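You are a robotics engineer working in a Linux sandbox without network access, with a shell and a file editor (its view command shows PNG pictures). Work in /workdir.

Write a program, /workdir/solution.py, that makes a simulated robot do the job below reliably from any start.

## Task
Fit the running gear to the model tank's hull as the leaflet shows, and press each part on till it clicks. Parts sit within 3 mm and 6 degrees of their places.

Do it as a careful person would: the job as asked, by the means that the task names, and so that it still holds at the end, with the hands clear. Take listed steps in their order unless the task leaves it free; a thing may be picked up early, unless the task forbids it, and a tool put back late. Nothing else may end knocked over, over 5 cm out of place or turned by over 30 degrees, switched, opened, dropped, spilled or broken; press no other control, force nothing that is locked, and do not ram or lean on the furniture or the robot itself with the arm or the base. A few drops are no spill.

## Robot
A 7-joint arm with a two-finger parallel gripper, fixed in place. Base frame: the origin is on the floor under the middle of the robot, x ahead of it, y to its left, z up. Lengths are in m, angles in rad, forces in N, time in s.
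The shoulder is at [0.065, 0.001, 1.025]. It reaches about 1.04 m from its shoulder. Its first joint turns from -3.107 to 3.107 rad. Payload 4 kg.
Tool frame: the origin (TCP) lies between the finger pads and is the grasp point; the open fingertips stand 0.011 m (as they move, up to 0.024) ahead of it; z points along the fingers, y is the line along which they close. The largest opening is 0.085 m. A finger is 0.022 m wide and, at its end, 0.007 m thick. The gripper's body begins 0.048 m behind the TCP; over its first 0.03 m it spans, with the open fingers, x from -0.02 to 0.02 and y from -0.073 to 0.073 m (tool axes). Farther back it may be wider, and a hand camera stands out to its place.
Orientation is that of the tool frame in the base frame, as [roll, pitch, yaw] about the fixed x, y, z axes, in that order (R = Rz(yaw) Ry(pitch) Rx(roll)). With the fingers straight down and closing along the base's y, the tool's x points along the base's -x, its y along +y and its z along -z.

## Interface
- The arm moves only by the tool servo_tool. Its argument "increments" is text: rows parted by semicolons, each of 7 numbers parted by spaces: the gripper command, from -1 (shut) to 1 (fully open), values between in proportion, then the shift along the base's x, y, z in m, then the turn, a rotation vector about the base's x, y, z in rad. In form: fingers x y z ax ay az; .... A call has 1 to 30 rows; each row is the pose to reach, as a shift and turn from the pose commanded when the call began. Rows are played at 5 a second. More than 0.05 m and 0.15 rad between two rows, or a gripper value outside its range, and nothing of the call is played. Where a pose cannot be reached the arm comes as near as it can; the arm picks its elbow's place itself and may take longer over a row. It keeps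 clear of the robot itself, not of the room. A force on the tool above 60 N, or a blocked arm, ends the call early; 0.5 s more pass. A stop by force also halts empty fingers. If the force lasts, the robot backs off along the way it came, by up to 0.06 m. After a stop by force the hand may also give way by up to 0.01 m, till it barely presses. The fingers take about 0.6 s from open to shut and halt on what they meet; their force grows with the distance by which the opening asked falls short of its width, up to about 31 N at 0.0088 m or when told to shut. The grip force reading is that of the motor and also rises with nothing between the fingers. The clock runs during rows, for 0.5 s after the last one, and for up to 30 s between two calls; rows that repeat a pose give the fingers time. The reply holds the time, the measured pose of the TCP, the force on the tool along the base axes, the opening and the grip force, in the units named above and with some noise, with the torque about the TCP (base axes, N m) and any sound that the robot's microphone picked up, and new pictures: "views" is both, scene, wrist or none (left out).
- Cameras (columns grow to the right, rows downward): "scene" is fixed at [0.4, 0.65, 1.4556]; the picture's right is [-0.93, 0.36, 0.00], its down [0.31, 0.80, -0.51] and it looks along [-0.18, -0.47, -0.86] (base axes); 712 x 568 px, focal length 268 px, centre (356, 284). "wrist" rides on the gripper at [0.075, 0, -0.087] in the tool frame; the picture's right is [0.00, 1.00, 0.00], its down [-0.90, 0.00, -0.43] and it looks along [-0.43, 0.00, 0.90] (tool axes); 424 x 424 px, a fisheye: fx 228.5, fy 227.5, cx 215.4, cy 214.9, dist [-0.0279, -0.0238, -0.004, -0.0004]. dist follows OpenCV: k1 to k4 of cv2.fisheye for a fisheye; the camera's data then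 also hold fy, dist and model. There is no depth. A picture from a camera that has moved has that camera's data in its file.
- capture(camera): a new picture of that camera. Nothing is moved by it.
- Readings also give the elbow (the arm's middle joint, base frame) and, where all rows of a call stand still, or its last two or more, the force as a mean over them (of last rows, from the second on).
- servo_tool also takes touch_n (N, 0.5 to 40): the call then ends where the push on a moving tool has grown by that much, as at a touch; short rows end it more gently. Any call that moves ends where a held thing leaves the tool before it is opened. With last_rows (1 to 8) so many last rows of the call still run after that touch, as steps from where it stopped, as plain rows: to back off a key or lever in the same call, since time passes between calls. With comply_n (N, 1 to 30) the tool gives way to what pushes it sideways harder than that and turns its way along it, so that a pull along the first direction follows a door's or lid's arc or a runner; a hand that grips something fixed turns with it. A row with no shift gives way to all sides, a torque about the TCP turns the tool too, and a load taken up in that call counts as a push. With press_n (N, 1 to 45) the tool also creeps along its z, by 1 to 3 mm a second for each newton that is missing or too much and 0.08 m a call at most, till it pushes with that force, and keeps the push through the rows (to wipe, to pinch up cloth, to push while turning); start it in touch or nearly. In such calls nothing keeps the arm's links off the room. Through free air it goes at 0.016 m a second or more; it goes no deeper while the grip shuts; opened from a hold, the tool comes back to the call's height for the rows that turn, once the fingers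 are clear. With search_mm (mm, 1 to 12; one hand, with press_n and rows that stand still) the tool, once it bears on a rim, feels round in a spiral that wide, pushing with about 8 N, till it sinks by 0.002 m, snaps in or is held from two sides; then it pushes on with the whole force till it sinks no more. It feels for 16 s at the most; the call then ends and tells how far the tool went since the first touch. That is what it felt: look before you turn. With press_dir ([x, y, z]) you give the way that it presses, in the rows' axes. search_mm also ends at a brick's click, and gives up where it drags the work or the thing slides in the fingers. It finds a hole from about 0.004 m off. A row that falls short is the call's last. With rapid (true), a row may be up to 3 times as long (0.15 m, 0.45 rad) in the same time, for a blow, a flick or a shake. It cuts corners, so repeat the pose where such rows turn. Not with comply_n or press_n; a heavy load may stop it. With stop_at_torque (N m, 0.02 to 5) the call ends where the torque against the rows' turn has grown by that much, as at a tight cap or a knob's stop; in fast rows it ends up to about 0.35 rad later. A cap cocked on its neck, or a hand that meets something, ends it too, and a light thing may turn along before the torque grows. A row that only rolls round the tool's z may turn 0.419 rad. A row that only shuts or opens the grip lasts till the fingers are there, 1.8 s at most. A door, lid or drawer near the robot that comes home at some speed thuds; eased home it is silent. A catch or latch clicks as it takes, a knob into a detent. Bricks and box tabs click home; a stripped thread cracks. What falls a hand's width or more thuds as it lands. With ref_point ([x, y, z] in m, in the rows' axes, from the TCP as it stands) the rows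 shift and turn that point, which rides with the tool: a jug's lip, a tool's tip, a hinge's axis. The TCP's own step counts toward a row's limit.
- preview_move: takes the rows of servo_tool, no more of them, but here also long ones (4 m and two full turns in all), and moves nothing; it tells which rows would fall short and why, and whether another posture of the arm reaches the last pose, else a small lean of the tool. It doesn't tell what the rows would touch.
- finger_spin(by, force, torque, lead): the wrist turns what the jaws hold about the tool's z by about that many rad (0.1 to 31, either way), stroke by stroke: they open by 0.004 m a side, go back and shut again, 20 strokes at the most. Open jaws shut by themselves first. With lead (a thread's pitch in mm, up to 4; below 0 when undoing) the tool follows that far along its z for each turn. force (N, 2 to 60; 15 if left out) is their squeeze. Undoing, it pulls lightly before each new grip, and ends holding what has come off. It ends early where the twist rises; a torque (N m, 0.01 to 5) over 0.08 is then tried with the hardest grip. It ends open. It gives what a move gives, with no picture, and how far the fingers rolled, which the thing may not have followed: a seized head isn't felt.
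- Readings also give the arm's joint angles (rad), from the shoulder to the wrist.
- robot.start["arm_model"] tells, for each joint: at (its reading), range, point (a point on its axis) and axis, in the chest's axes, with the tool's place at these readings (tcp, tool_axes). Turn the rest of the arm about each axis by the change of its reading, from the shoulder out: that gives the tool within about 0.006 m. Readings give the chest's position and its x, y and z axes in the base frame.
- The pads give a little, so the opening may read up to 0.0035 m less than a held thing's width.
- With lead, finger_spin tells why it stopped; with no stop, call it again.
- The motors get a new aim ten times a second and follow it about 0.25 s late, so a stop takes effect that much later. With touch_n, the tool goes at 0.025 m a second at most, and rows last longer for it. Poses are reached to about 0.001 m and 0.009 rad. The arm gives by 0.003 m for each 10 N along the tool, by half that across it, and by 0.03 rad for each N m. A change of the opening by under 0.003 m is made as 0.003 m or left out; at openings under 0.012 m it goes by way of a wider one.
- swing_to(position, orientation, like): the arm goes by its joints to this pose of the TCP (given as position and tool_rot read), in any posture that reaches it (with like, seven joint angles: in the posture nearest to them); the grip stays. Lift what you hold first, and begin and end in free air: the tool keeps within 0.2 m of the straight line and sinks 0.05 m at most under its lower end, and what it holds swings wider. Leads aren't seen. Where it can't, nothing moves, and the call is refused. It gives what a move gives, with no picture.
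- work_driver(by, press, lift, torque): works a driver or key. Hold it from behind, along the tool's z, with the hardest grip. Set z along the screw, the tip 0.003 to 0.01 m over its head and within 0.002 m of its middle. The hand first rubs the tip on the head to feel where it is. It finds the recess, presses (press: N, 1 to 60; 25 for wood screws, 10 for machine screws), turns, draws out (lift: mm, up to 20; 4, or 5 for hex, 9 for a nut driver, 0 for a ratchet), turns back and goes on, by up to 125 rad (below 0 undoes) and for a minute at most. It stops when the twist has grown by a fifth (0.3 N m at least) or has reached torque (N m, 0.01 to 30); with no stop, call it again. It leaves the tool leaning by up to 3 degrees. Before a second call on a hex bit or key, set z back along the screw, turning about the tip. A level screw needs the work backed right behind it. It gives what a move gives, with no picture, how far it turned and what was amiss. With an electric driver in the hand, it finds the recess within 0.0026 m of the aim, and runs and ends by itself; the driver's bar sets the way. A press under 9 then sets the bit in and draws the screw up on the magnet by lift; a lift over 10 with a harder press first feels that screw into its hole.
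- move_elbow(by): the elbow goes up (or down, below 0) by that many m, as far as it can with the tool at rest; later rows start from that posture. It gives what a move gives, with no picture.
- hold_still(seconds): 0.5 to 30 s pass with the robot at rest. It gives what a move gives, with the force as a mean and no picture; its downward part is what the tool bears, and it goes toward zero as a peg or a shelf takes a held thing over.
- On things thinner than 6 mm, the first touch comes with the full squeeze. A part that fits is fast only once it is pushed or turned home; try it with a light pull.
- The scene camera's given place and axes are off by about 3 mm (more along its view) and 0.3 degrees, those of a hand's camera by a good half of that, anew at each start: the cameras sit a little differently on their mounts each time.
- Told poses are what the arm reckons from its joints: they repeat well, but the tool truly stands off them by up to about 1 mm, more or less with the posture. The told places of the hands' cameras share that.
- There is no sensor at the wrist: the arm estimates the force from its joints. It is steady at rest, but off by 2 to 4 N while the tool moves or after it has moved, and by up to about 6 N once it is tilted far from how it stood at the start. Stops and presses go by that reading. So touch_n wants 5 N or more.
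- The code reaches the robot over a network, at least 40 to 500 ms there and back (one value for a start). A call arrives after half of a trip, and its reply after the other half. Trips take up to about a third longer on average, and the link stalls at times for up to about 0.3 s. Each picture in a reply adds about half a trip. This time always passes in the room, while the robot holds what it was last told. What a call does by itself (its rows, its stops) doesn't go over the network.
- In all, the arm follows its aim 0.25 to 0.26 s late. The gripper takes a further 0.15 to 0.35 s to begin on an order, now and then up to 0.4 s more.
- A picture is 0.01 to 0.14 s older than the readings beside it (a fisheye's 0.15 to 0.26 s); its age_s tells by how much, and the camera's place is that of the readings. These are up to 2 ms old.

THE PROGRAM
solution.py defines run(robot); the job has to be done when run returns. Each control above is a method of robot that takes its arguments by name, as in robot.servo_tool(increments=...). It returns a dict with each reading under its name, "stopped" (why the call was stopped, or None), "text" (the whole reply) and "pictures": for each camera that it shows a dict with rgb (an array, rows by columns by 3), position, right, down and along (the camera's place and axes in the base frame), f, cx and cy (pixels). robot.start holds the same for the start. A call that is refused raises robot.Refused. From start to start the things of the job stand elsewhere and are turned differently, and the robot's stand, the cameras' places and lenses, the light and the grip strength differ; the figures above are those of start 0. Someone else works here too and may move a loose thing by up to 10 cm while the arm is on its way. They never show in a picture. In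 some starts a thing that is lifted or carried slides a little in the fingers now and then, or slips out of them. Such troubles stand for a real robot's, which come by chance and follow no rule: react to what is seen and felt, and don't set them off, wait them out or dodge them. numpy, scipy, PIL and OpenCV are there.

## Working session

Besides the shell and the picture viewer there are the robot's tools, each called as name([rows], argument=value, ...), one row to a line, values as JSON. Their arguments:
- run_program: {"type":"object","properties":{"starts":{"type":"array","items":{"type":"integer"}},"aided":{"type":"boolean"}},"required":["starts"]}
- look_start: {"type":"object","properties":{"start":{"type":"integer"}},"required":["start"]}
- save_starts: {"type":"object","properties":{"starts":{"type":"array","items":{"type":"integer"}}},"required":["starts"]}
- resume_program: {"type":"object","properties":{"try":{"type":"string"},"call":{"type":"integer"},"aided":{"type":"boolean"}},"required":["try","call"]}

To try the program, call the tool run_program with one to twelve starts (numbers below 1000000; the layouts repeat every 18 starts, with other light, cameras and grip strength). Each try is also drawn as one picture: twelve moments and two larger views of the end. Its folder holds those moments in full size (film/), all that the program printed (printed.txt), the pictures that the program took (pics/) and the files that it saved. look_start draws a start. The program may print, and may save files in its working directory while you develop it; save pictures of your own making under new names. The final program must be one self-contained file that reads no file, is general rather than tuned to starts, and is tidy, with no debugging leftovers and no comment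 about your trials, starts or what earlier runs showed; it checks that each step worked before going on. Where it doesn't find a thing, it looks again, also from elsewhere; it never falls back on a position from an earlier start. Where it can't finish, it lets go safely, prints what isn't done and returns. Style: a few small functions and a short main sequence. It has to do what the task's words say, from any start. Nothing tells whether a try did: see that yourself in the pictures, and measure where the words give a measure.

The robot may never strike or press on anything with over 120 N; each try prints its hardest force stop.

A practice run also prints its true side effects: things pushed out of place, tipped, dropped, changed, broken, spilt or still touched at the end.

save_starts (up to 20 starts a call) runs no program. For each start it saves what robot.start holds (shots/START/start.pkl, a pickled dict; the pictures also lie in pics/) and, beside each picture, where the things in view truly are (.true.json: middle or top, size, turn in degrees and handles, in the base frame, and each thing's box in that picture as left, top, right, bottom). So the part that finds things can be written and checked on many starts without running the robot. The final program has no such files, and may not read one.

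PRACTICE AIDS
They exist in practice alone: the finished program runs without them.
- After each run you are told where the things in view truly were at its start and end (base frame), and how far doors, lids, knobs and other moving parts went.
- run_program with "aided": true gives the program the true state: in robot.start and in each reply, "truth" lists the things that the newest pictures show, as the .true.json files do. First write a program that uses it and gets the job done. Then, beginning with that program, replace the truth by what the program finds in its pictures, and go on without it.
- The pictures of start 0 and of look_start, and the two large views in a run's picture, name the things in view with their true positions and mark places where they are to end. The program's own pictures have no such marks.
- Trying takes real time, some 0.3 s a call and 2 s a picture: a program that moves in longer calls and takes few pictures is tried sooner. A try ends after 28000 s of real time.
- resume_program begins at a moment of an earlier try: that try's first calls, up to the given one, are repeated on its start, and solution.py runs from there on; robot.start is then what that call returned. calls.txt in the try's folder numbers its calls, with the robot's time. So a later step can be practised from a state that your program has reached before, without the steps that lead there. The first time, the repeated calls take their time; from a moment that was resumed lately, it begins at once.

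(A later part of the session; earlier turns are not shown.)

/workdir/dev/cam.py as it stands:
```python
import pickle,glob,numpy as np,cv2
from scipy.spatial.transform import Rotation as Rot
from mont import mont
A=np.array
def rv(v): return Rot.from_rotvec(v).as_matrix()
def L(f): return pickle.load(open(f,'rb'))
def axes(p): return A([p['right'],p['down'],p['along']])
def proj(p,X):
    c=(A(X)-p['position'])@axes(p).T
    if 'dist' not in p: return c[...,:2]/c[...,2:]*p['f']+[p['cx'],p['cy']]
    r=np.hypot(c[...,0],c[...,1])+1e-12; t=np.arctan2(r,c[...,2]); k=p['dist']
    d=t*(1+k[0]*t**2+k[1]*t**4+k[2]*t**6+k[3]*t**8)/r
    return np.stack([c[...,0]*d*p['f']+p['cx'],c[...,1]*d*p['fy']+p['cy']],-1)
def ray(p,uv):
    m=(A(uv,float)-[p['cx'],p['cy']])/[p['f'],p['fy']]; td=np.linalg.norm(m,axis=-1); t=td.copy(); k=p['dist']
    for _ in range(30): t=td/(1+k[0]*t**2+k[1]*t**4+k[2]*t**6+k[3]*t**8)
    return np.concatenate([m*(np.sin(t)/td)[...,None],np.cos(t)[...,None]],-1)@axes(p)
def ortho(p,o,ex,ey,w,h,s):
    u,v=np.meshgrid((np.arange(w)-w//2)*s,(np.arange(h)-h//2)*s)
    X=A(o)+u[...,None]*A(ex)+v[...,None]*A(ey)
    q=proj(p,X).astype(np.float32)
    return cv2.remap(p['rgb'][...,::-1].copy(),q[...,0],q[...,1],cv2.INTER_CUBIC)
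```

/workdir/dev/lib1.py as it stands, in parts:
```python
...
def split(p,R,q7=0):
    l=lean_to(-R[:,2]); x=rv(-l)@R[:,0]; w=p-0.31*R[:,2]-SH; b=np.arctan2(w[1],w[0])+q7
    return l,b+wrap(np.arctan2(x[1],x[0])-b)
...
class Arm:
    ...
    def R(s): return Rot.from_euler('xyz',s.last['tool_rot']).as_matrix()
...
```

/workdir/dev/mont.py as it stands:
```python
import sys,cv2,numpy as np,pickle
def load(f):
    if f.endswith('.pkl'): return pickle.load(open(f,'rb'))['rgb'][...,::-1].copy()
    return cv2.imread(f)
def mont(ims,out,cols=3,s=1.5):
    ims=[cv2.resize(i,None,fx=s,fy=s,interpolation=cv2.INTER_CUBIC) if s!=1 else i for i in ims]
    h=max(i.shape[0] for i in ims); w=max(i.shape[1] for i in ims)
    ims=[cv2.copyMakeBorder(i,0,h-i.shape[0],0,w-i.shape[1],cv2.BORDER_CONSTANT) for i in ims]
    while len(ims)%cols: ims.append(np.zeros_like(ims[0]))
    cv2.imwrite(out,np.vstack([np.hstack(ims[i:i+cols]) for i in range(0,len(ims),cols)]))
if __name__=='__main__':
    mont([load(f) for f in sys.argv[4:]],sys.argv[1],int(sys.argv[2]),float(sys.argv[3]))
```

```bash
cd /workdir; cat > /tmp/t.py <<'EOF'
import sys;sys.path.insert(0,'dev')
from cam import *
ims=[]
for f in sorted(glob.glob('runs/006_start6/*_side.pkl')):
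    p=L(f); R=p['R']
    im=ortho(p,p['tcp']+R[:,2]*0.015,R[:,1],R[:,2],560,380,0.0001)
    im=(255*(im/255.)**0.6).astype(np.uint8)
    for k in range(-25,26,5): cv2.line(im,(280+k*10,0),(280+k*10,6),(0,0,255)); cv2.line(im,(0,190+k*10),(6,190+k*10),(0,0,255))
    ims.append(im)
mont(ims,'v/a.png',3,1)
ims=[]
for n in ('inner','outer','idler','final','drive','sprocket'):
    fs=sorted(glob.glob(f'runs/006_start6/*_{n}_held.pkl'))
    for f in fs: ims.append(L(f)['rgb'][185:305,150:280,::-1].copy())
mont(ims[::2]+ims[1::2],'v/b.png',6,2.3)
EOF
python3 /tmp/t.py
```

```text
(no output)
```

View /workdir/v/a.png

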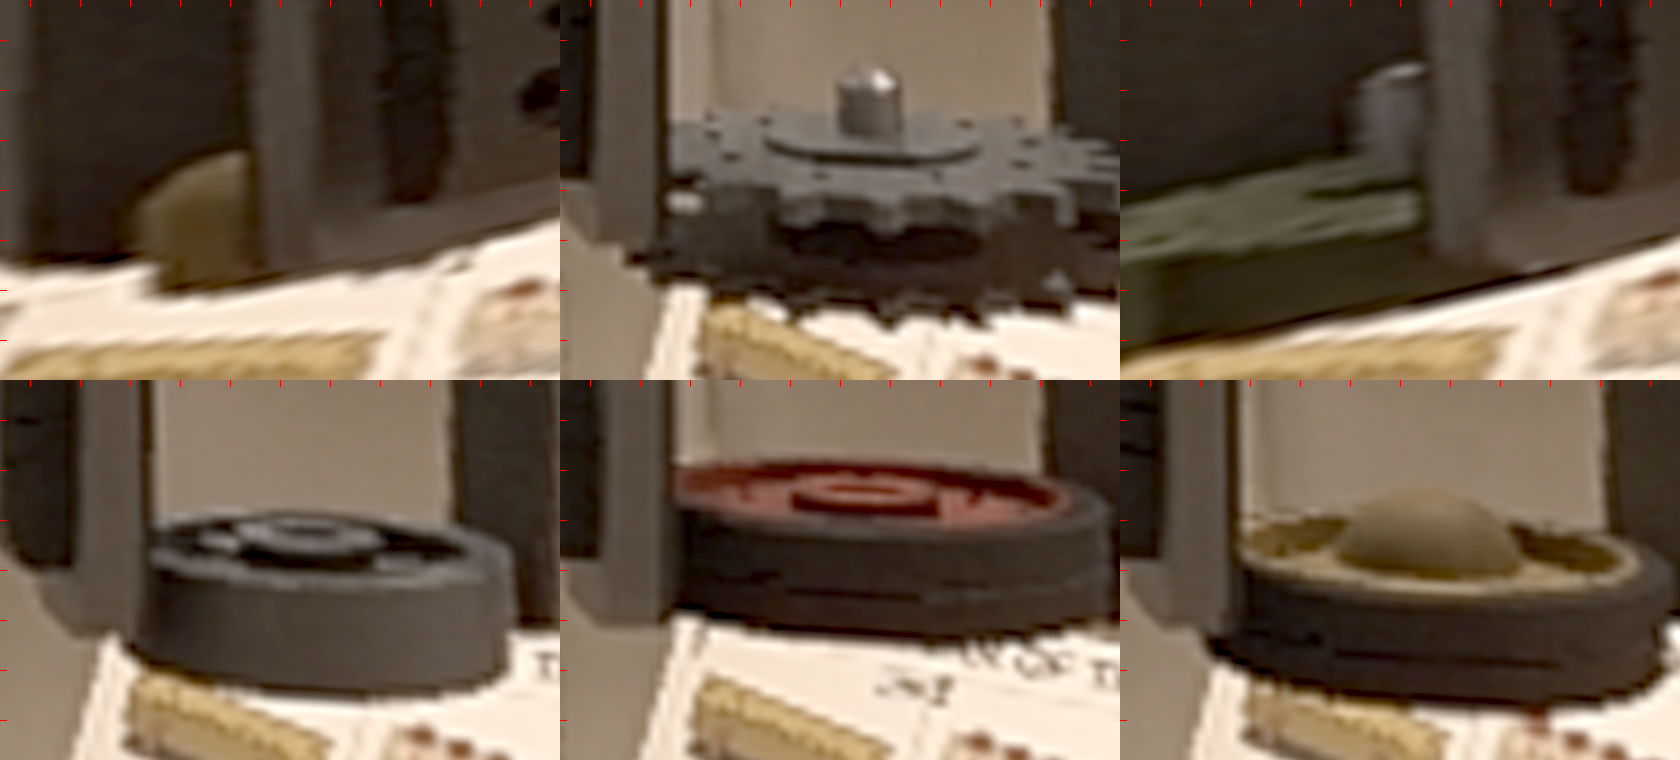

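View /workdir/v/b.png

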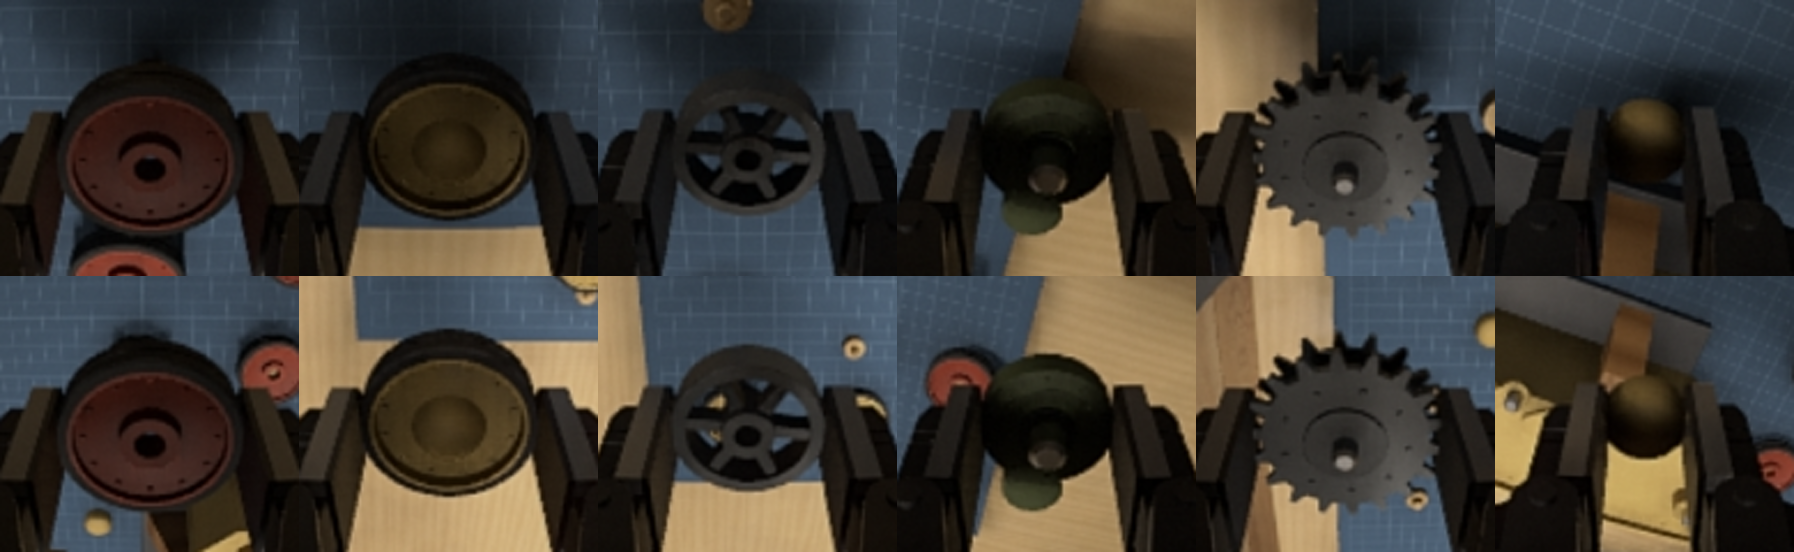

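```bash
cd /workdir
cat > dev/data.py <<'EOF'
from cam import *
import json,re
RUNS={int(re.findall(r'start(\d+)',d)[0]):d for d in sorted(glob.glob('/workdir/runs/00[56]_start*')) if glob.glob(d+'/000_survey.pkl')}
def things(i): return json.load(open(f'/workdir/shots/{i%18}/pics/000_scene.true.json'))['things']
def board(i):
    inn=[x for x in things(i) if x['name'].startswith('inner')]
    B=rv([0,0,np.radians(inn[0]['yaw'])]); c=np.mean([x['centre'] for x in inn],0)-B@A([-0.258,0.032,0])
    c=B@(np.round(c@B/0.025)*0.025); c[2]=0.751
    return B,c
def pics(i): return [(f.split('_')[-1][:-4],L(f)) for f in sorted(glob.glob(RUNS[i]+'/*.pkl'))]
EOF
cat > /tmp/t.py <<'EOF'
import sys;sys.path.insert(0,'dev')
from data import *
def samp(p,X):
    q=proj(p,X).astype(np.float32); ok=(np.hypot(q[:,0]-215,q[:,1]-215)<170)&(q[:,1]<240)
    if not ok.any(): return np.zeros((0,3))
    return cv2.remap(cv2.GaussianBlur(p['rgb'].astype(np.float32),(0,0),0.6),q[ok,None,0],q[ok,None,1],cv2.INTER_LINEAR)[:,0]
t=np.linspace(0,6.28,12,endpoint=False); ring=np.c_[np.cos(t),np.sin(t),0*t]
D={}
for i in RUNS:
    B,c=board(i); d={}
    for tag,p in pics(i):
        add=lambda k,X: d.setdefault(k,[]).append(samp(p,X))
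        for th in p['truth']:
            k=th['name'].split()[0]; C=A(th['centre'])
            if k in('tank','brown') or th['tilt'] or np.linalg.norm((C-p['position'])[:2])>0.1: continue
            if k=='final': C=C+rv([0,0,np.radians(th['yaw'])])@[0.0055,0,0]
            if k not in ('inner','outer','idler','final','drive','sprocket'): continue
            r,z={'inner':(12,3),'outer':(12,0),'idler':(16.7,4.5),'final':(11,-1),'drive':(13,2),'sprocket':(5,5)}[k]
            add(k,C+ring*r/1000+[0,0,z/1000])
            if k in('inner','outer'): add('tyre',C+ring*0.0205+[0,0,z/1000+0.001])
        if tag=='survey':
            add('mat',c+A([[x,y,0] for x in range(-150,151,30) for y in (-30,-105)])/1000@B.T)
            add('table',c+A([[x,y,-11] for x in (-380,390) for y in range(-150,151,30)])/1000@B.T)
            add('hull',c+A([[x,62,88] for x in range(-150,151,30)])/1000@B.T)
            add('stand',c+A([[220,-12,7],[220,68,7],[296,76,7]])/1000@B.T)
    d={k:np.concatenate(v) for k,v in d.items()}; D[i]=d
    print(i,{k:np.median(v,0).astype(int).tolist() for k,v in d.items() if len(v) and k in('mat','table','hull','drive','final','inner')})
pickle.dump(D,open('/tmp/col.pkl','wb'))
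col={'mat':(255,120,0),'table':(150,200,255),'hull':(0,160,160),'stand':(255,0,255),'inner':(0,0,255),'outer':(0,255,255),'idler':(160,160,160),'final':(0,255,0),'drive':(255,255,255),'sprocket':(0,128,255),'tyre':(90,60,60)}
im=np.zeros((700,1500,3),np.uint8)
for i,d in D.items():
    ref=(np.log(np.median(d['mat'],0)+4)+np.log(np.median(d['table'],0)+4))/2
    for k,v in d.items():
        l=np.log(v+4)-ref; a=l[:,0]-l[:,1]; b=l[:,1]-l[:,2]
        for x,y,z in zip(a,b,l[:,1]):
            cv2.circle(im,(int(300+x*400),int(420-y*400)),1,col[k]); cv2.circle(im,(int(1100+(x+y)*250),int(150-z*200)),1,col[k])
for k in range(-5,11): cv2.line(im,(300+k*40,417),(300+k*40,423),(255,255,255)); cv2.line(im,(297,420-k*40),(303,420-k*40),(255,255,255))
cv2.imwrite('v/a.png',im)
EOF
python3 /tmp/t.py
```

```text
11 {'inner': [114, 56, 47], 'mat': [66, 83, 103], 'table': [178, 153, 116], 'hull': [160, 136, 86], 'drive': [97, 99, 101], 'final': [83, 87, 71]}
14 {'inner': [115, 54, 45], 'mat': [57, 69, 88], 'table': [157, 131, 99], 'hull': [147, 121, 78], 'final': [58, 59, 45]}
7 {'inner': [121, 55, 44], 'mat': [62, 72, 86], 'table': [161, 126, 90], 'hull': [156, 124, 76]}
1 {'inner': [109, 56, 48], 'mat': [66, 85, 106], 'table': [181, 156, 118], 'hull': [162, 138, 87], 'final': [82, 86, 68], 'drive': [104, 105, 108]}
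10 {'inner': [117, 56, 48], 'mat': [66, 84, 105], 'table': [168, 144, 110], 'hull': [155, 133, 87], 'final': [76, 80, 64], 'drive': [97, 96, 96]}
12 {'inner': [147, 70, 56], 'mat': [82, 97, 109], 'table': [205, 165, 118], 'hull': [203, 161, 98], 'final': [97, 95, 70], 'drive': [121, 115, 111]}
13 {'inner': [124, 63, 55], 'mat': [71, 90, 112], 'table': [176, 151, 114], 'hull': [164, 140, 91], 'drive': [96, 96, 99]}
15 {'inner': [125, 63, 54], 'mat': [68, 85, 104], 'table': [187, 156, 119], 'hull': [170, 143, 90], 'final': [91, 93, 74], 'drive': [114, 112, 115]}
16 {'inner': [110, 55, 45], 'mat': [60, 76, 90], 'table': [154, 132, 97], 'hull': [153, 133, 82], 'final': [88, 92, 71], 'drive': [95, 95, 94]}
2 {'inner': [112, 58, 49], 'mat': [59, 78, 99], 'table': [173, 153, 115], 'hull': [155, 135, 89], 'final': [66, 72, 56]}
3 {'inner': [100, 51, 41], 'mat': [57, 74, 86], 'table': [158, 135, 95], 'hull': [151, 130, 79], 'drive': [99, 100, 97], 'final': [59, 64, 46]}
4 {'inner': [117, 58, 46], 'mat': [63, 80, 95], 'table': [170, 146, 102], 'hull': [155, 131, 80], 'final': [77, 80, 57], 'drive': [103, 102, 99]}
5 {'inner': [117, 57, 47], 'mat': [69, 87, 102], 'table': [176, 147, 105], 'hull': [175, 147, 90], 'drive': [97, 94, 93]}
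9 {'inner': [138, 72, 60], 'mat': [84, 110, 127], 'table': [202, 176, 130], 'hull': [197, 173, 110]}
```

View /workdir/v/a.png

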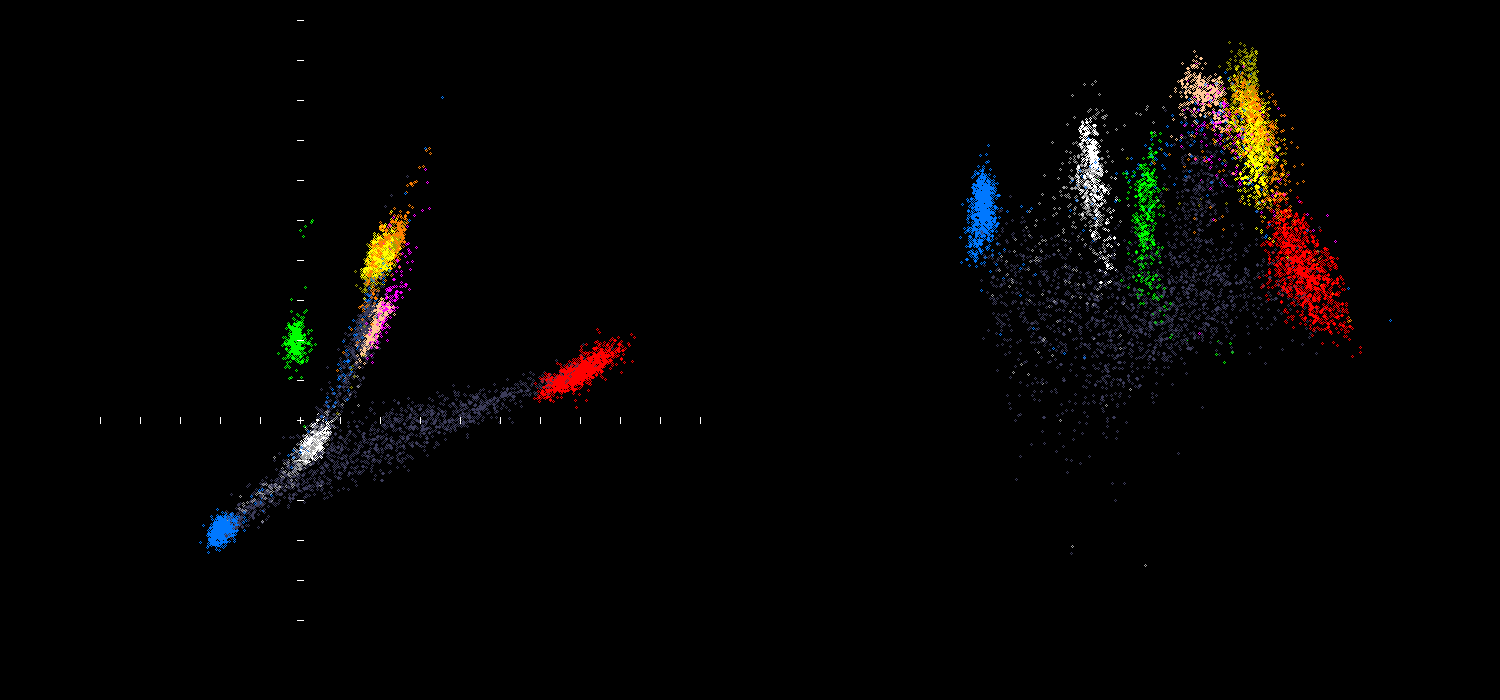

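```bash
cd /workdir; cat > dev/p1_vision.py <<'EOF'
"""Fit the running gear to the model tank's hull.

Lengths are in mm and poses are 4 x 4 matrices. Most poses are in the board's frame: origin in the middle of
the mat, x along the hull toward the sprocket, y away from the robot, z up. A part's frame has its origin at
the mouth of its bore and z along the bore.
"""
from collections import namedtuple

import cv2
import numpy as np
from numpy.linalg import inv, norm
from scipy import ndimage
from scipy.spatial.transform import Rotation

X, Y, Z = np.eye(3)


# ---------------------------------------------------------------- geometry

def unit(vectors):
    return vectors / (norm(vectors, axis=-1, keepdims=True) + 1e-12)


def wrap(angle):
    return (angle + np.pi) % (2 * np.pi) - np.pi


def rigid(shift=(0, 0, 0), turn=(0, 0, 0)):
    """Poses from shifts and rotation vectors."""
    shift, turn = np.broadcast_arrays(shift, turn)
    pose = np.zeros((shift.size // 3, 4, 4))
    pose[:, :3, :3] = Rotation.from_rotvec(np.array(turn, float).reshape(-1, 3)).as_matrix()
    pose[:, :3, 3], pose[:, 3, 3] = shift.reshape(-1, 3), 1
    return pose.reshape(shift.shape[:-1] + (4, 4))


def turned(axis, degrees):
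    return rigid(turn=np.multiply.outer(np.radians(degrees), axis))


def shifted(axis, length):
    return rigid(np.multiply.outer(length, axis))


def apply(pose, points):
    return points @ np.swapaxes(pose[..., :3, :3], -1, -2) + pose[..., None, :3, 3]


def tilt(pose):
    """Degrees between a pose's z axis and straight up."""
    return np.degrees(np.arccos(np.clip(pose[..., 2, 2], -1, 1)))


def maximise(score, spread, rounds, count=96):
    """Evolution strategy that starts at zero. Gives the best parameters and their score."""
    random = np.random.default_rng(0)
    mean, cover = np.zeros(len(spread)), np.eye(len(spread))
    for _ in range(rounds):
        steps = random.standard_normal((count // 2, len(spread))) @ np.linalg.cholesky(cover).T
        steps = np.vstack([0 * mean, steps, -steps])
        best = steps[np.argsort(-score((mean + steps) * spread))[:count // 6]]
        mean, cover = mean + best.mean(0), 0.4 * cover + 0.6 * best.T @ best / len(best)
    return mean * spread, score((mean * spread)[None])[0]


# ---------------------------------------------------------------- the kit

# Colours as log(red / green) and log(green / blue) after white balance; DARK goes by brightness instead.
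MAT, WOOD, GREY, GREEN, YELLOW, RED, DARK = range(7)
HUES = np.array([(-.2, -.27), (.19, .24), (.035, -.055), (-.01, .2), (.21, .42), (.62, .1)], np.float32)

# A contour point: place, tangent, normals of the two faces that meet there, their colour, and the sort.
CREASE, SMOOTH, PAINT = range(3)


def contour(points, outward, colour, slopes=(0, 90), sort=CREASE):
    faces = [outward * np.cos(slope) + Z * np.sin(slope) for slope in np.radians(slopes)]
    return np.hstack([points, np.cross(Z, outward), *faces, np.tile((colour, sort), (len(points), 1))])


def rim(radius, height, colour, slopes=(0, 90), sort=CREASE, x=0):
    """A round contour; a negative radius is the edge of a hole."""
    outward = turned(Z, np.linspace(0, 360, int(10 + 2 * abs(radius)), endpoint=False))[:, :3, 0]
    return contour(outward * radius + (x, 0, height), outward, colour, slopes, sort)


def drum(radius, foot, top, colour, x=0):
    return np.vstack([rim(radius, foot, colour, (-90, 0), x=x), rim(radius, top, colour, x=x)])


def polygon(corners, height, colour, pitch):
    corners = np.insert(np.array(corners, float), 2, height, axis=1)
    sides = []
    for start, end in zip(corners, np.roll(corners, -1, axis=0)):
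        points = np.linspace(start, end, int(12 + norm(end - start) / pitch))[1:-1]
        sides.append(contour(points, np.tile(unit(np.cross(end - start, Z)), (len(points), 1)), colour))
    return np.vstack(sides)


# ---------------------------------------------------------------- seeing

class View:
    """A picture, its lens, and the camera's pose."""

    def __init__(self, picture, white=0):
        self.picture = picture
        self.pose = rigid(1000 * np.array(picture["position"]))
        self.pose[:3, :3] = np.transpose([picture[axis] for axis in ("right", "down", "along")])
        smooth = cv2.GaussianBlur(np.asarray(picture["rgb"], np.float32), (0, 0), 0.6)
        self.tone = np.log(smooth + 4) - np.float32(white)
        hue = -np.diff(self.tone, axis=2)
        distance = np.square(hue[:, :, None] - HUES).sum(3)
        near = np.exp((distance.min(2, keepdims=True) - distance) / 0.012)
        dark = np.clip(-0.4 - self.tone.max(2), 0, 0.6) / 0.6
        self.colours = np.dstack([near / near.sum(2, keepdims=True), dark]).transpose(2, 0, 1).copy()

    def pixels(self, points):
        """Columns and rows of points given in the camera's frame."""
        lens = self.picture
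        x, y, z = np.moveaxis(points.astype(np.float32), -1, 0)
        if lens.get("model") == "fisheye":
            off = np.hypot(x, y) + 1e-6
            angle = np.minimum(np.arctan2(off, z), 1.3)
            scale = angle * np.polyval(np.float32([*lens["dist"][::-1], 1]), angle * angle) / off
        else:
            scale = 1 / np.maximum(z, 1e-3)
        return (np.float32(x * scale * lens["f"] + lens["cx"]),
                np.float32(y * scale * lens.get("fy", lens["f"]) + lens["cy"]))

    def match(self, shape, poses):
        """How well a shape's contours lie on this picture's, for poses near each other in the camera's frame."""
        ray = inv(poses[0])[:3, 3] - shape[:, :3]
        first, second = (ray * shape[:, 6:9]).sum(1) > 0, (ray * shape[:, 9:12]).sum(1) > 0
        border = (first != second) | (shape[:, 13] == PAINT)
        seen = np.where(shape[:, 13] == SMOOTH, border, first | second)
        shape, ray, border = shape[seen], ray[seen], border[seen]
        across = unit(np.cross(shape[:, 3:6], ray))
        outward = np.where(shape[:, 13:] == PAINT, across, shape[:, 6:9] + shape[:, 9:12])
        across *= (np.sign((across * outward).sum(1)) * norm(ray, axis=1) / self.picture["f"]
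                   * np.resize(REACH, len(ray)))[:, None]
        inside, outside = (self.pixels(apply(poses, shape[:, :3] + side * across)) for side in (-1, 1))
        step = norm(sample(self.tone, inside) - sample(self.tone, outside), axis=2)
        score = step / (step + SAT)
        for colour in np.unique(shape[:, 12]).astype(int):
            share = self.colours[colour]
            score += REG * (border & (shape[:, 12] == colour)) * (sample(share, inside) - sample(share, outside))
        return score.mean(1)


REACH, SAT, REG = (0.8, 1.2, 2.0), 0.7, 0.4


def sample(image, pixels):
    return cv2.remap(image, *pixels, cv2.INTER_LINEAR, borderMode=cv2.BORDER_REPLICATE)
EOF
cat > /tmp/t.py <<'EOF'
import sys;sys.path.insert(0,'dev')
from data import *
from p1_vision import *
import time
HULL=[(-161,77),(-161,42),(-143,20),(120,20),(161,46),(156,77)]
def fixture(H=HULL,z=88,bx=330,by=140):
    h=polygon(H,z,YELLOW,8); h=h[h[:,1]<75]
    return np.vstack([h,polygon([(-bx,-by),(bx,-by),(bx,by),(-bx,by)],0,MAT,20)])
def white(ps,T):
    m=[];w=[]
    for p in ps:
        v=View(p); M=inv(v.pose)@T
        for pts,o in((A([[x,-100,0.] for x in range(-300,301,20)]),m),(A([[x,-165,-11.] for x in range(-300,301,20)]),w)):
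            u=v.pixels(apply(M,pts)[None]); ok=(np.hypot(u[0]-215,u[1]-215)<200)&(u[1]<240); o.append(sample(v.tone,u)[ok])
    return (np.median(np.vstack(m),0)+np.median(np.vstack(w),0))/2
out={}
for i in RUNS:
    B,c=board(i); T=rigid(c*1000); T[:3,:3]=B
    ps=[p for t,p in pics(i) if t=='survey']; wh=white(ps,T); V=[View(p,wh) for p in ps]; S=fixture()
    t=time.time()
    def sc(x):
        b=T@rigid(x[:,:3],x[:,3:4]*Z); m=inv(rigid(x[:,4:7],x[:,7:]))
        return sum(v.match(S,m@inv(v.pose)@b) for v in V)/len(V)
    x,s=maximise(sc,A([2,2,2,.005,1.5,1.5,1.5,.003,.003,.003]),40)
    print(i,x[:3].round(2),np.degrees(x[3]).round(2),x[4:7].round(2),np.degrees(x[7:]).round(2),round(s,3),round(time.time()-t,1))
    out[i]=(T@rigid(x[:3],x[3]*Z),rigid(x[4:7],x[7:]),wh,T)
pickle.dump(out,open('/tmp/cal.pkl','wb'))
EOF
python3 /tmp/t.py
```

```text
11 [-0.65  0.07 -3.32] 0.02 [ 3.53 -0.58  0.08] [-0.27  0.03  0.04] 0.447 1.4
14 [ 0.79 -0.1  -2.07] 0.01 [3.16 0.75 2.05] [-0.11  0.03 -0.22] 0.416 1.2
7 [ 0.05  1.21 -4.37] 0.08 [ 1.43 -2.45  1.02] [-0.23 -0.11  0.04] 0.457 1.3
1 [ 0.27  1.29 -3.44] -0.03 [-1.24  0.22 -0.16] [-0.2  -0.    0.02] 0.425 1.2
10 [ 0.43  0.51 -3.25] -0.0 [ 1.15 -0.57  1.74] [-0.21  0.01  0.14] 0.448 1.3
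12 [-0.04  0.12 -5.01] 0.06 [ 2.12 -1.49 -3.06] [-0.27 -0.1  -0.28] 0.397 1.2
13 [-0.64  0.55 -1.99] -0.0 [ 2.71  0.86 -1.66] [-0.14 -0.19 -0.15] 0.432 1.4
15 [ 0.32  1.03 -5.22] -0.09 [ 2.13 -1.73 -0.03] [-0.2  -0.01  0.18] 0.426 1.4
16 [-0.94  0.05 -4.  ] -0.03 [ 1.04 -1.49 -0.99] [-0.13  0.03 -0.08] 0.433 1.4
2 [ 1.63 -0.2  -2.26] -0.05 [-0.27  0.6   0.94] [-0.02 -0.06 -0.21] 0.405 1.4
3 [ 1.11  0.39 -4.94] -0.07 [ 1.29 -1.78 -0.66] [-0.25 -0.17 -0.05] 0.426 1.4
4 [-0.26  0.37 -3.58] -0.02 [ 0.14 -1.33  0.55] [-0.28  0.21 -0.19] 0.464 1.4
5 [ 0.33  0.77 -3.43] 0.07 [ 1.52 -0.51 -1.04] [-0.19  0.07  0.1 ] 0.434 1.2
9 [ 0.61 -0.28 -3.12] -0.02 [-0.04 -0.23  1.31] [-0.16  0.08 -0.32] 0.413 1.4
```

```bash
cd /workdir; cat > /tmp/t2.py <<'EOF'
import sys;sys.path.insert(0,'dev')
from data import *
from p1_vision import *
cal=pickle.load(open('/tmp/cal.pkl','rb'))
# direct edge measurement: gradient peak in gamma space, then linear least squares on everything
H0=A([(-161,77),(-161,42),(-143,20),(120,20),(161,46),(156,77)],float); B0=A([(-330,-140),(330,-140),(330,140),(-330,140)],float)
segs=[(H0[k],H0[k+1],88,0) for k in range(5)]+[(B0[k],B0[(k+1)%4],0,1) for k in range(4)]+[(H0[5],H0[0],91,2)]
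off=np.zeros(len(segs)); dz=np.zeros(3); ids=list(RUNS); mounts={i:np.zeros(6) for i in ids}
VS={i:[View(p,cal[i][2]) for t,p in pics(i) if t=='survey'] for i in ids}
for V in VS.values():
    for v in V: v.colours=None; v.lin=np.exp(v.tone); v.tone=None
for it,reach in enumerate((5,4,2.5,2,2)):
    J=[];r=[];tag=[]
    for n,i in enumerate(ids):
        T=cal[i][3]
        for vi,v in enumerate(VS[i]):
            for k,(a,b,z,g) in enumerate(segs):
                d=unit(np.r_[b-a,0]); o=np.cross(d,Z); P=np.linspace(np.r_[a,z+dz[g]],np.r_[b,z+dz[g]],30)[3:-3]+o*off[k]
                def pj(P,dm=np.zeros(6)):
                    m=mounts[i]+dm; return np.stack(v.pixels(apply(inv(v.pose@rigid(m[:3],m[3:]))@T,P)),-1).astype(float)
                u=pj(P); t=unit(pj(P+d)-u); nn=np.c_[t[:,1],-t[:,0]]
                s=np.arange(-reach,reach+.01,0.125); q=(u[:,None]+s[None,:,None]*nn[:,None])
                f=lambda q: sample(v.lin,(q[...,0].astype('f'),q[...,1].astype('f')))
                gr=norm(f(q+nn[:,None]*.75)-f(q-nn[:,None]*.75),axis=2); j=gr.argmax(1)
                ok=(np.hypot(*(u-215).T)<195)&(u[:,1]<240)&(gr.max(1)>0.15)&(j>0)&(j<len(s)-1)
                row=np.zeros((len(P),len(segs)+3+6*len(ids)))
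                row[:,k]=((pj(P+o)-u)*nn).sum(1); row[:,len(segs)+g]=((pj(P+Z)-u)*nn).sum(1)
                for m in range(6):
                    e=1 if m<3 else 0.003; row[:,len(segs)+3+6*n+m]=((pj(P,np.eye(6)[m]*e)-u)*nn).sum(1)/e
                J.append(row[ok]); r.append(s[j][ok]); tag+= [(i,vi,k)]*ok.sum()
    J=np.vstack(J); r=np.concatenate(r); w=np.ones(len(r))
    for _ in range(8):
        x=np.linalg.solve((J*w[:,None]).T@J,(J*w[:,None]).T@r); e=r-J@x; w=1/(1+(e/0.4)**2)
    off+=x[:len(segs)]; dz+=x[len(segs):len(segs)+3]
    for n,i in enumerate(ids): mounts[i]+=x[len(segs)+3+6*n:][:6]
    print(off.round(2),dz.round(2),np.median(abs(e)))
for i in ids: print(i,mounts[i][:3].round(2),np.degrees(mounts[i][3:]).round(2))
print(np.mean(list(mounts.values()),0))
pickle.dump({i:(cal[i][3],rigid(mounts[i][:3],mounts[i][3:]),cal[i][2],cal[i][3]) for i in ids},open('dev/cal_true.pkl','wb'))
EOF
python3 /tmp/t2.py
```

```text
[-0.45 -0.31 -0.11 -0.43 -0.18 -0.97 -0.09 -0.41 -0.85  0.9 ] [1.39 1.24 1.73] 0.41876099176288356
[-0.48 -0.34 -0.07 -0.39 -0.19 -0.96 -0.1  -0.39 -0.84  0.89] [1.32 1.17 1.7 ] 0.39880260565423387
[-0.48 -0.33 -0.11 -0.4  -0.17 -0.96 -0.1  -0.39 -0.82  0.89] [1.37 1.21 1.79] 0.37966455763790247
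[-0.46 -0.34 -0.12 -0.41 -0.16 -0.97 -0.08 -0.39 -0.82  0.94] [1.3  1.13 1.71] 0.36915781809291925
[-0.46 -0.34 -0.12 -0.4  -0.16 -0.97 -0.08 -0.38 -0.83  0.94] [1.28 1.11 1.7 ] 0.37315261937395916
11 [ 1.37  0.55 -1.11] [-0.26  0.34  0.18]
14 [2.5 2.  2.2] [ 0.1  -0.06 -0.24]
7 [-1.13  0.62 -0.85] [0.13 0.25 0.18]
1 [-2.12  1.33 -2.1 ] [-0.33  0.03  0.01]
10 [0.09 0.79 0.62] [-0.17  0.07  0.24]
12 [ 1.01  0.82 -5.24] [-0.14 -0.05 -0.17]
13 [ 0.98  2.09 -1.25] [-0.1   0.01  0.12]
15 [ 0.85  0.85 -2.62] [-0.1   0.1   0.22]
16 [-0.21 -0.35 -4.1 ] [-0.14  0.14  0.1 ]
2 [ 0.49  0.69 -0.38] [-0.12 -0.48 -0.33]
3 [-0.05  0.15 -3.18] [-0.09 -0.08 -0.06]
4 [-0.94  0.07 -1.23] [-0.31  0.32 -0.1 ]
5 [ 0.35  1.16 -2.29] [-0.11  0.17  0.25]
9 [-0.15  1.03  0.2 ] [-0.05 -0.06 -0.38]
[ 2.17785991e-01  8.41979378e-01 -1.52381371e+00 -2.11585240e-03
  8.90506646e-04  3.94535820e-05]
```

```bash
cd /workdir && ls && ls dev runs && cat dev/p1_vision.py
```

```text
dev
pics
runs
shots
solution.py
start0
v
dev:
cal_true.pkl
cam.py
data.py
e1.py
e2.py
e3.py
lib0.py
lib1.py
mont.py
p1_vision.py

runs:
002_start8
003_start9
004_start9
005_start11
005_start14
005_start2
005_start7
006_start1
006_start10
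006_start12
006_start13
006_start15
006_start16
006_start2
006_start3
006_start4
006_start5
006_start6
006_start9
"""Fit the running gear to the model tank's hull.

Lengths are in mm and poses are 4 x 4 matrices. Most poses are in the board's frame: origin in the middle of
the mat, x along the hull toward the sprocket, y away from the robot, z up. A part's frame has its origin at
the mouth of its bore and z along the bore.
"""
from collections import namedtuple

import cv2
import numpy as np
from numpy.linalg import inv, norm
from scipy import ndimage
from scipy.spatial.transform import Rotation

X, Y, Z = np.eye(3)


# ---------------------------------------------------------------- geometry

def unit(vectors):
    return vectors / (norm(vectors, axis=-1, keepdims=True) + 1e-12)


def wrap(angle):
    return (angle + np.pi) % (2 * np.pi) - np.pi


def rigid(shift=(0, 0, 0), turn=(0, 0, 0)):
    """Poses from shifts and rotation vectors."""
    shift, turn = np.broadcast_arrays(shift, turn)
    pose = np.zeros((shift.size // 3, 4, 4))
    pose[:, :3, :3] = Rotation.from_rotvec(np.array(turn, float).reshape(-1, 3)).as_matrix()
    pose[:, :3, 3], pose[:, 3, 3] = shift.reshape(-1, 3), 1
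    return pose.reshape(shift.shape[:-1] + (4, 4))


def turned(axis, degrees):
    return rigid(turn=np.multiply.outer(np.radians(degrees), axis))


def shifted(axis, length):
    return rigid(np.multiply.outer(length, axis))


def apply(pose, points):
    return points @ np.swapaxes(pose[..., :3, :3], -1, -2) + pose[..., None, :3, 3]


def tilt(pose):
    """Degrees between a pose's z axis and straight up."""
    return np.degrees(np.arccos(np.clip(pose[..., 2, 2], -1, 1)))


def maximise(score, spread, rounds, count=96):
    """Evolution strategy that starts at zero. Gives the best parameters and their score."""
    random = np.random.default_rng(0)
    mean, cover = np.zeros(len(spread)), np.eye(len(spread))
    for _ in range(rounds):
        steps = random.standard_normal((count // 2, len(spread))) @ np.linalg.cholesky(cover).T
        steps = np.vstack([0 * mean, steps, -steps])
        best = steps[np.argsort(-score((mean + steps) * spread))[:count // 6]]
        mean, cover = mean + best.mean(0), 0.4 * cover + 0.6 * best.T @ best / len(best)
    return mean * spread, score((mean * spread)[None])[0]


# ---------------------------------------------------------------- the kit

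# Colours as log(red / green) and log(green / blue) after white balance; DARK goes by brightness instead.
MAT, WOOD, GREY, GREEN, YELLOW, RED, DARK = range(7)
HUES = np.array([(-.2, -.27), (.19, .24), (.035, -.055), (-.01, .2), (.21, .42), (.62, .1)], np.float32)

# A contour point: place, tangent, normals of the two faces that meet there, their colour, and the sort.
CREASE, SMOOTH, PAINT = range(3)


def contour(points, outward, colour, slopes=(0, 90), sort=CREASE):
    faces = [outward * np.cos(slope) + Z * np.sin(slope) for slope in np.radians(slopes)]
    return np.hstack([points, np.cross(Z, outward), *faces, np.tile((colour, sort), (len(points), 1))])


def rim(radius, height, colour, slopes=(0, 90), sort=CREASE, x=0):
    """A round contour; a negative radius is the edge of a hole."""
    outward = turned(Z, np.linspace(0, 360, int(10 + 2 * abs(radius)), endpoint=False))[:, :3, 0]
    return contour(outward * radius + (x, 0, height), outward, colour, slopes, sort)


def drum(radius, foot, top, colour, x=0):
    return np.vstack([rim(radius, foot, colour, (-90, 0), x=x), rim(radius, top, colour, x=x)])


def polygon(corners, height, colour, pitch):
    corners = np.insert(np.array(corners, float), 2, height, axis=1)
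    sides = []
    for start, end in zip(corners, np.roll(corners, -1, axis=0)):
        points = np.linspace(start, end, int(12 + norm(end - start) / pitch))[1:-1]
        sides.append(contour(points, np.tile(unit(np.cross(end - start, Z)), (len(points), 1)), colour))
    return np.vstack(sides)


# ---------------------------------------------------------------- seeing

class View:
    """A picture, its lens, and the camera's pose."""

    def __init__(self, picture, white=0):
        self.picture = picture
        self.pose = rigid(1000 * np.array(picture["position"]))
        self.pose[:3, :3] = np.transpose([picture[axis] for axis in ("right", "down", "along")])
        smooth = cv2.GaussianBlur(np.asarray(picture["rgb"], np.float32), (0, 0), 0.6)
        self.tone = np.log(smooth + 4) - np.float32(white)
        hue = -np.diff(self.tone, axis=2)
        distance = np.square(hue[:, :, None] - HUES).sum(3)
        near = np.exp((distance.min(2, keepdims=True) - distance) / 0.012)
        dark = np.clip(-0.4 - self.tone.max(2), 0, 0.6) / 0.6
        self.colours = np.dstack([near / near.sum(2, keepdims=True), dark]).transpose(2, 0, 1).copy()

    def pixels(self, points):
        """Columns and rows of points given in the camera's frame."""
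        lens = self.picture
        x, y, z = np.moveaxis(points.astype(np.float32), -1, 0)
        if lens.get("model") == "fisheye":
            off = np.hypot(x, y) + 1e-6
            angle = np.minimum(np.arctan2(off, z), 1.3)
            scale = angle * np.polyval(np.float32([*lens["dist"][::-1], 1]), angle * angle) / off
        else:
            scale = 1 / np.maximum(z, 1e-3)
        return (np.float32(x * scale * lens["f"] + lens["cx"]),
                np.float32(y * scale * lens.get("fy", lens["f"]) + lens["cy"]))

    def match(self, shape, poses):
        """How well a shape's contours lie on this picture's, for poses near each other in the camera's frame."""
        ray = inv(poses[0])[:3, 3] - shape[:, :3]
        first, second = (ray * shape[:, 6:9]).sum(1) > 0, (ray * shape[:, 9:12]).sum(1) > 0
        border = (first != second) | (shape[:, 13] == PAINT)
        seen = np.where(shape[:, 13] == SMOOTH, border, first | second)
        shape, ray, border = shape[seen], ray[seen], border[seen]
        across = unit(np.cross(shape[:, 3:6], ray))
        outward = np.where(shape[:, 13:] == PAINT, across, shape[:, 6:9] + shape[:, 9:12])
        across *= (np.sign((across * outward).sum(1)) * norm(ray, axis=1) / self.picture["f"]
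                   * np.resize(REACH, len(ray)))[:, None]
        inside, outside = (self.pixels(apply(poses, shape[:, :3] + side * across)) for side in (-1, 1))
        step = norm(sample(self.tone, inside) - sample(self.tone, outside), axis=2)
        score = step / (step + SAT)
        for colour in np.unique(shape[:, 12]).astype(int):
            share = self.colours[colour]
            score += REG * (border & (shape[:, 12] == colour)) * (sample(share, inside) - sample(share, outside))
        return score.mean(1)


REACH, SAT, REG = (0.8, 1.2, 2.0), 0.7, 0.4


def sample(image, pixels):
    return cv2.remap(image, *pixels, cv2.INTER_LINEAR, borderMode=cv2.BORDER_REPLICATE)
```

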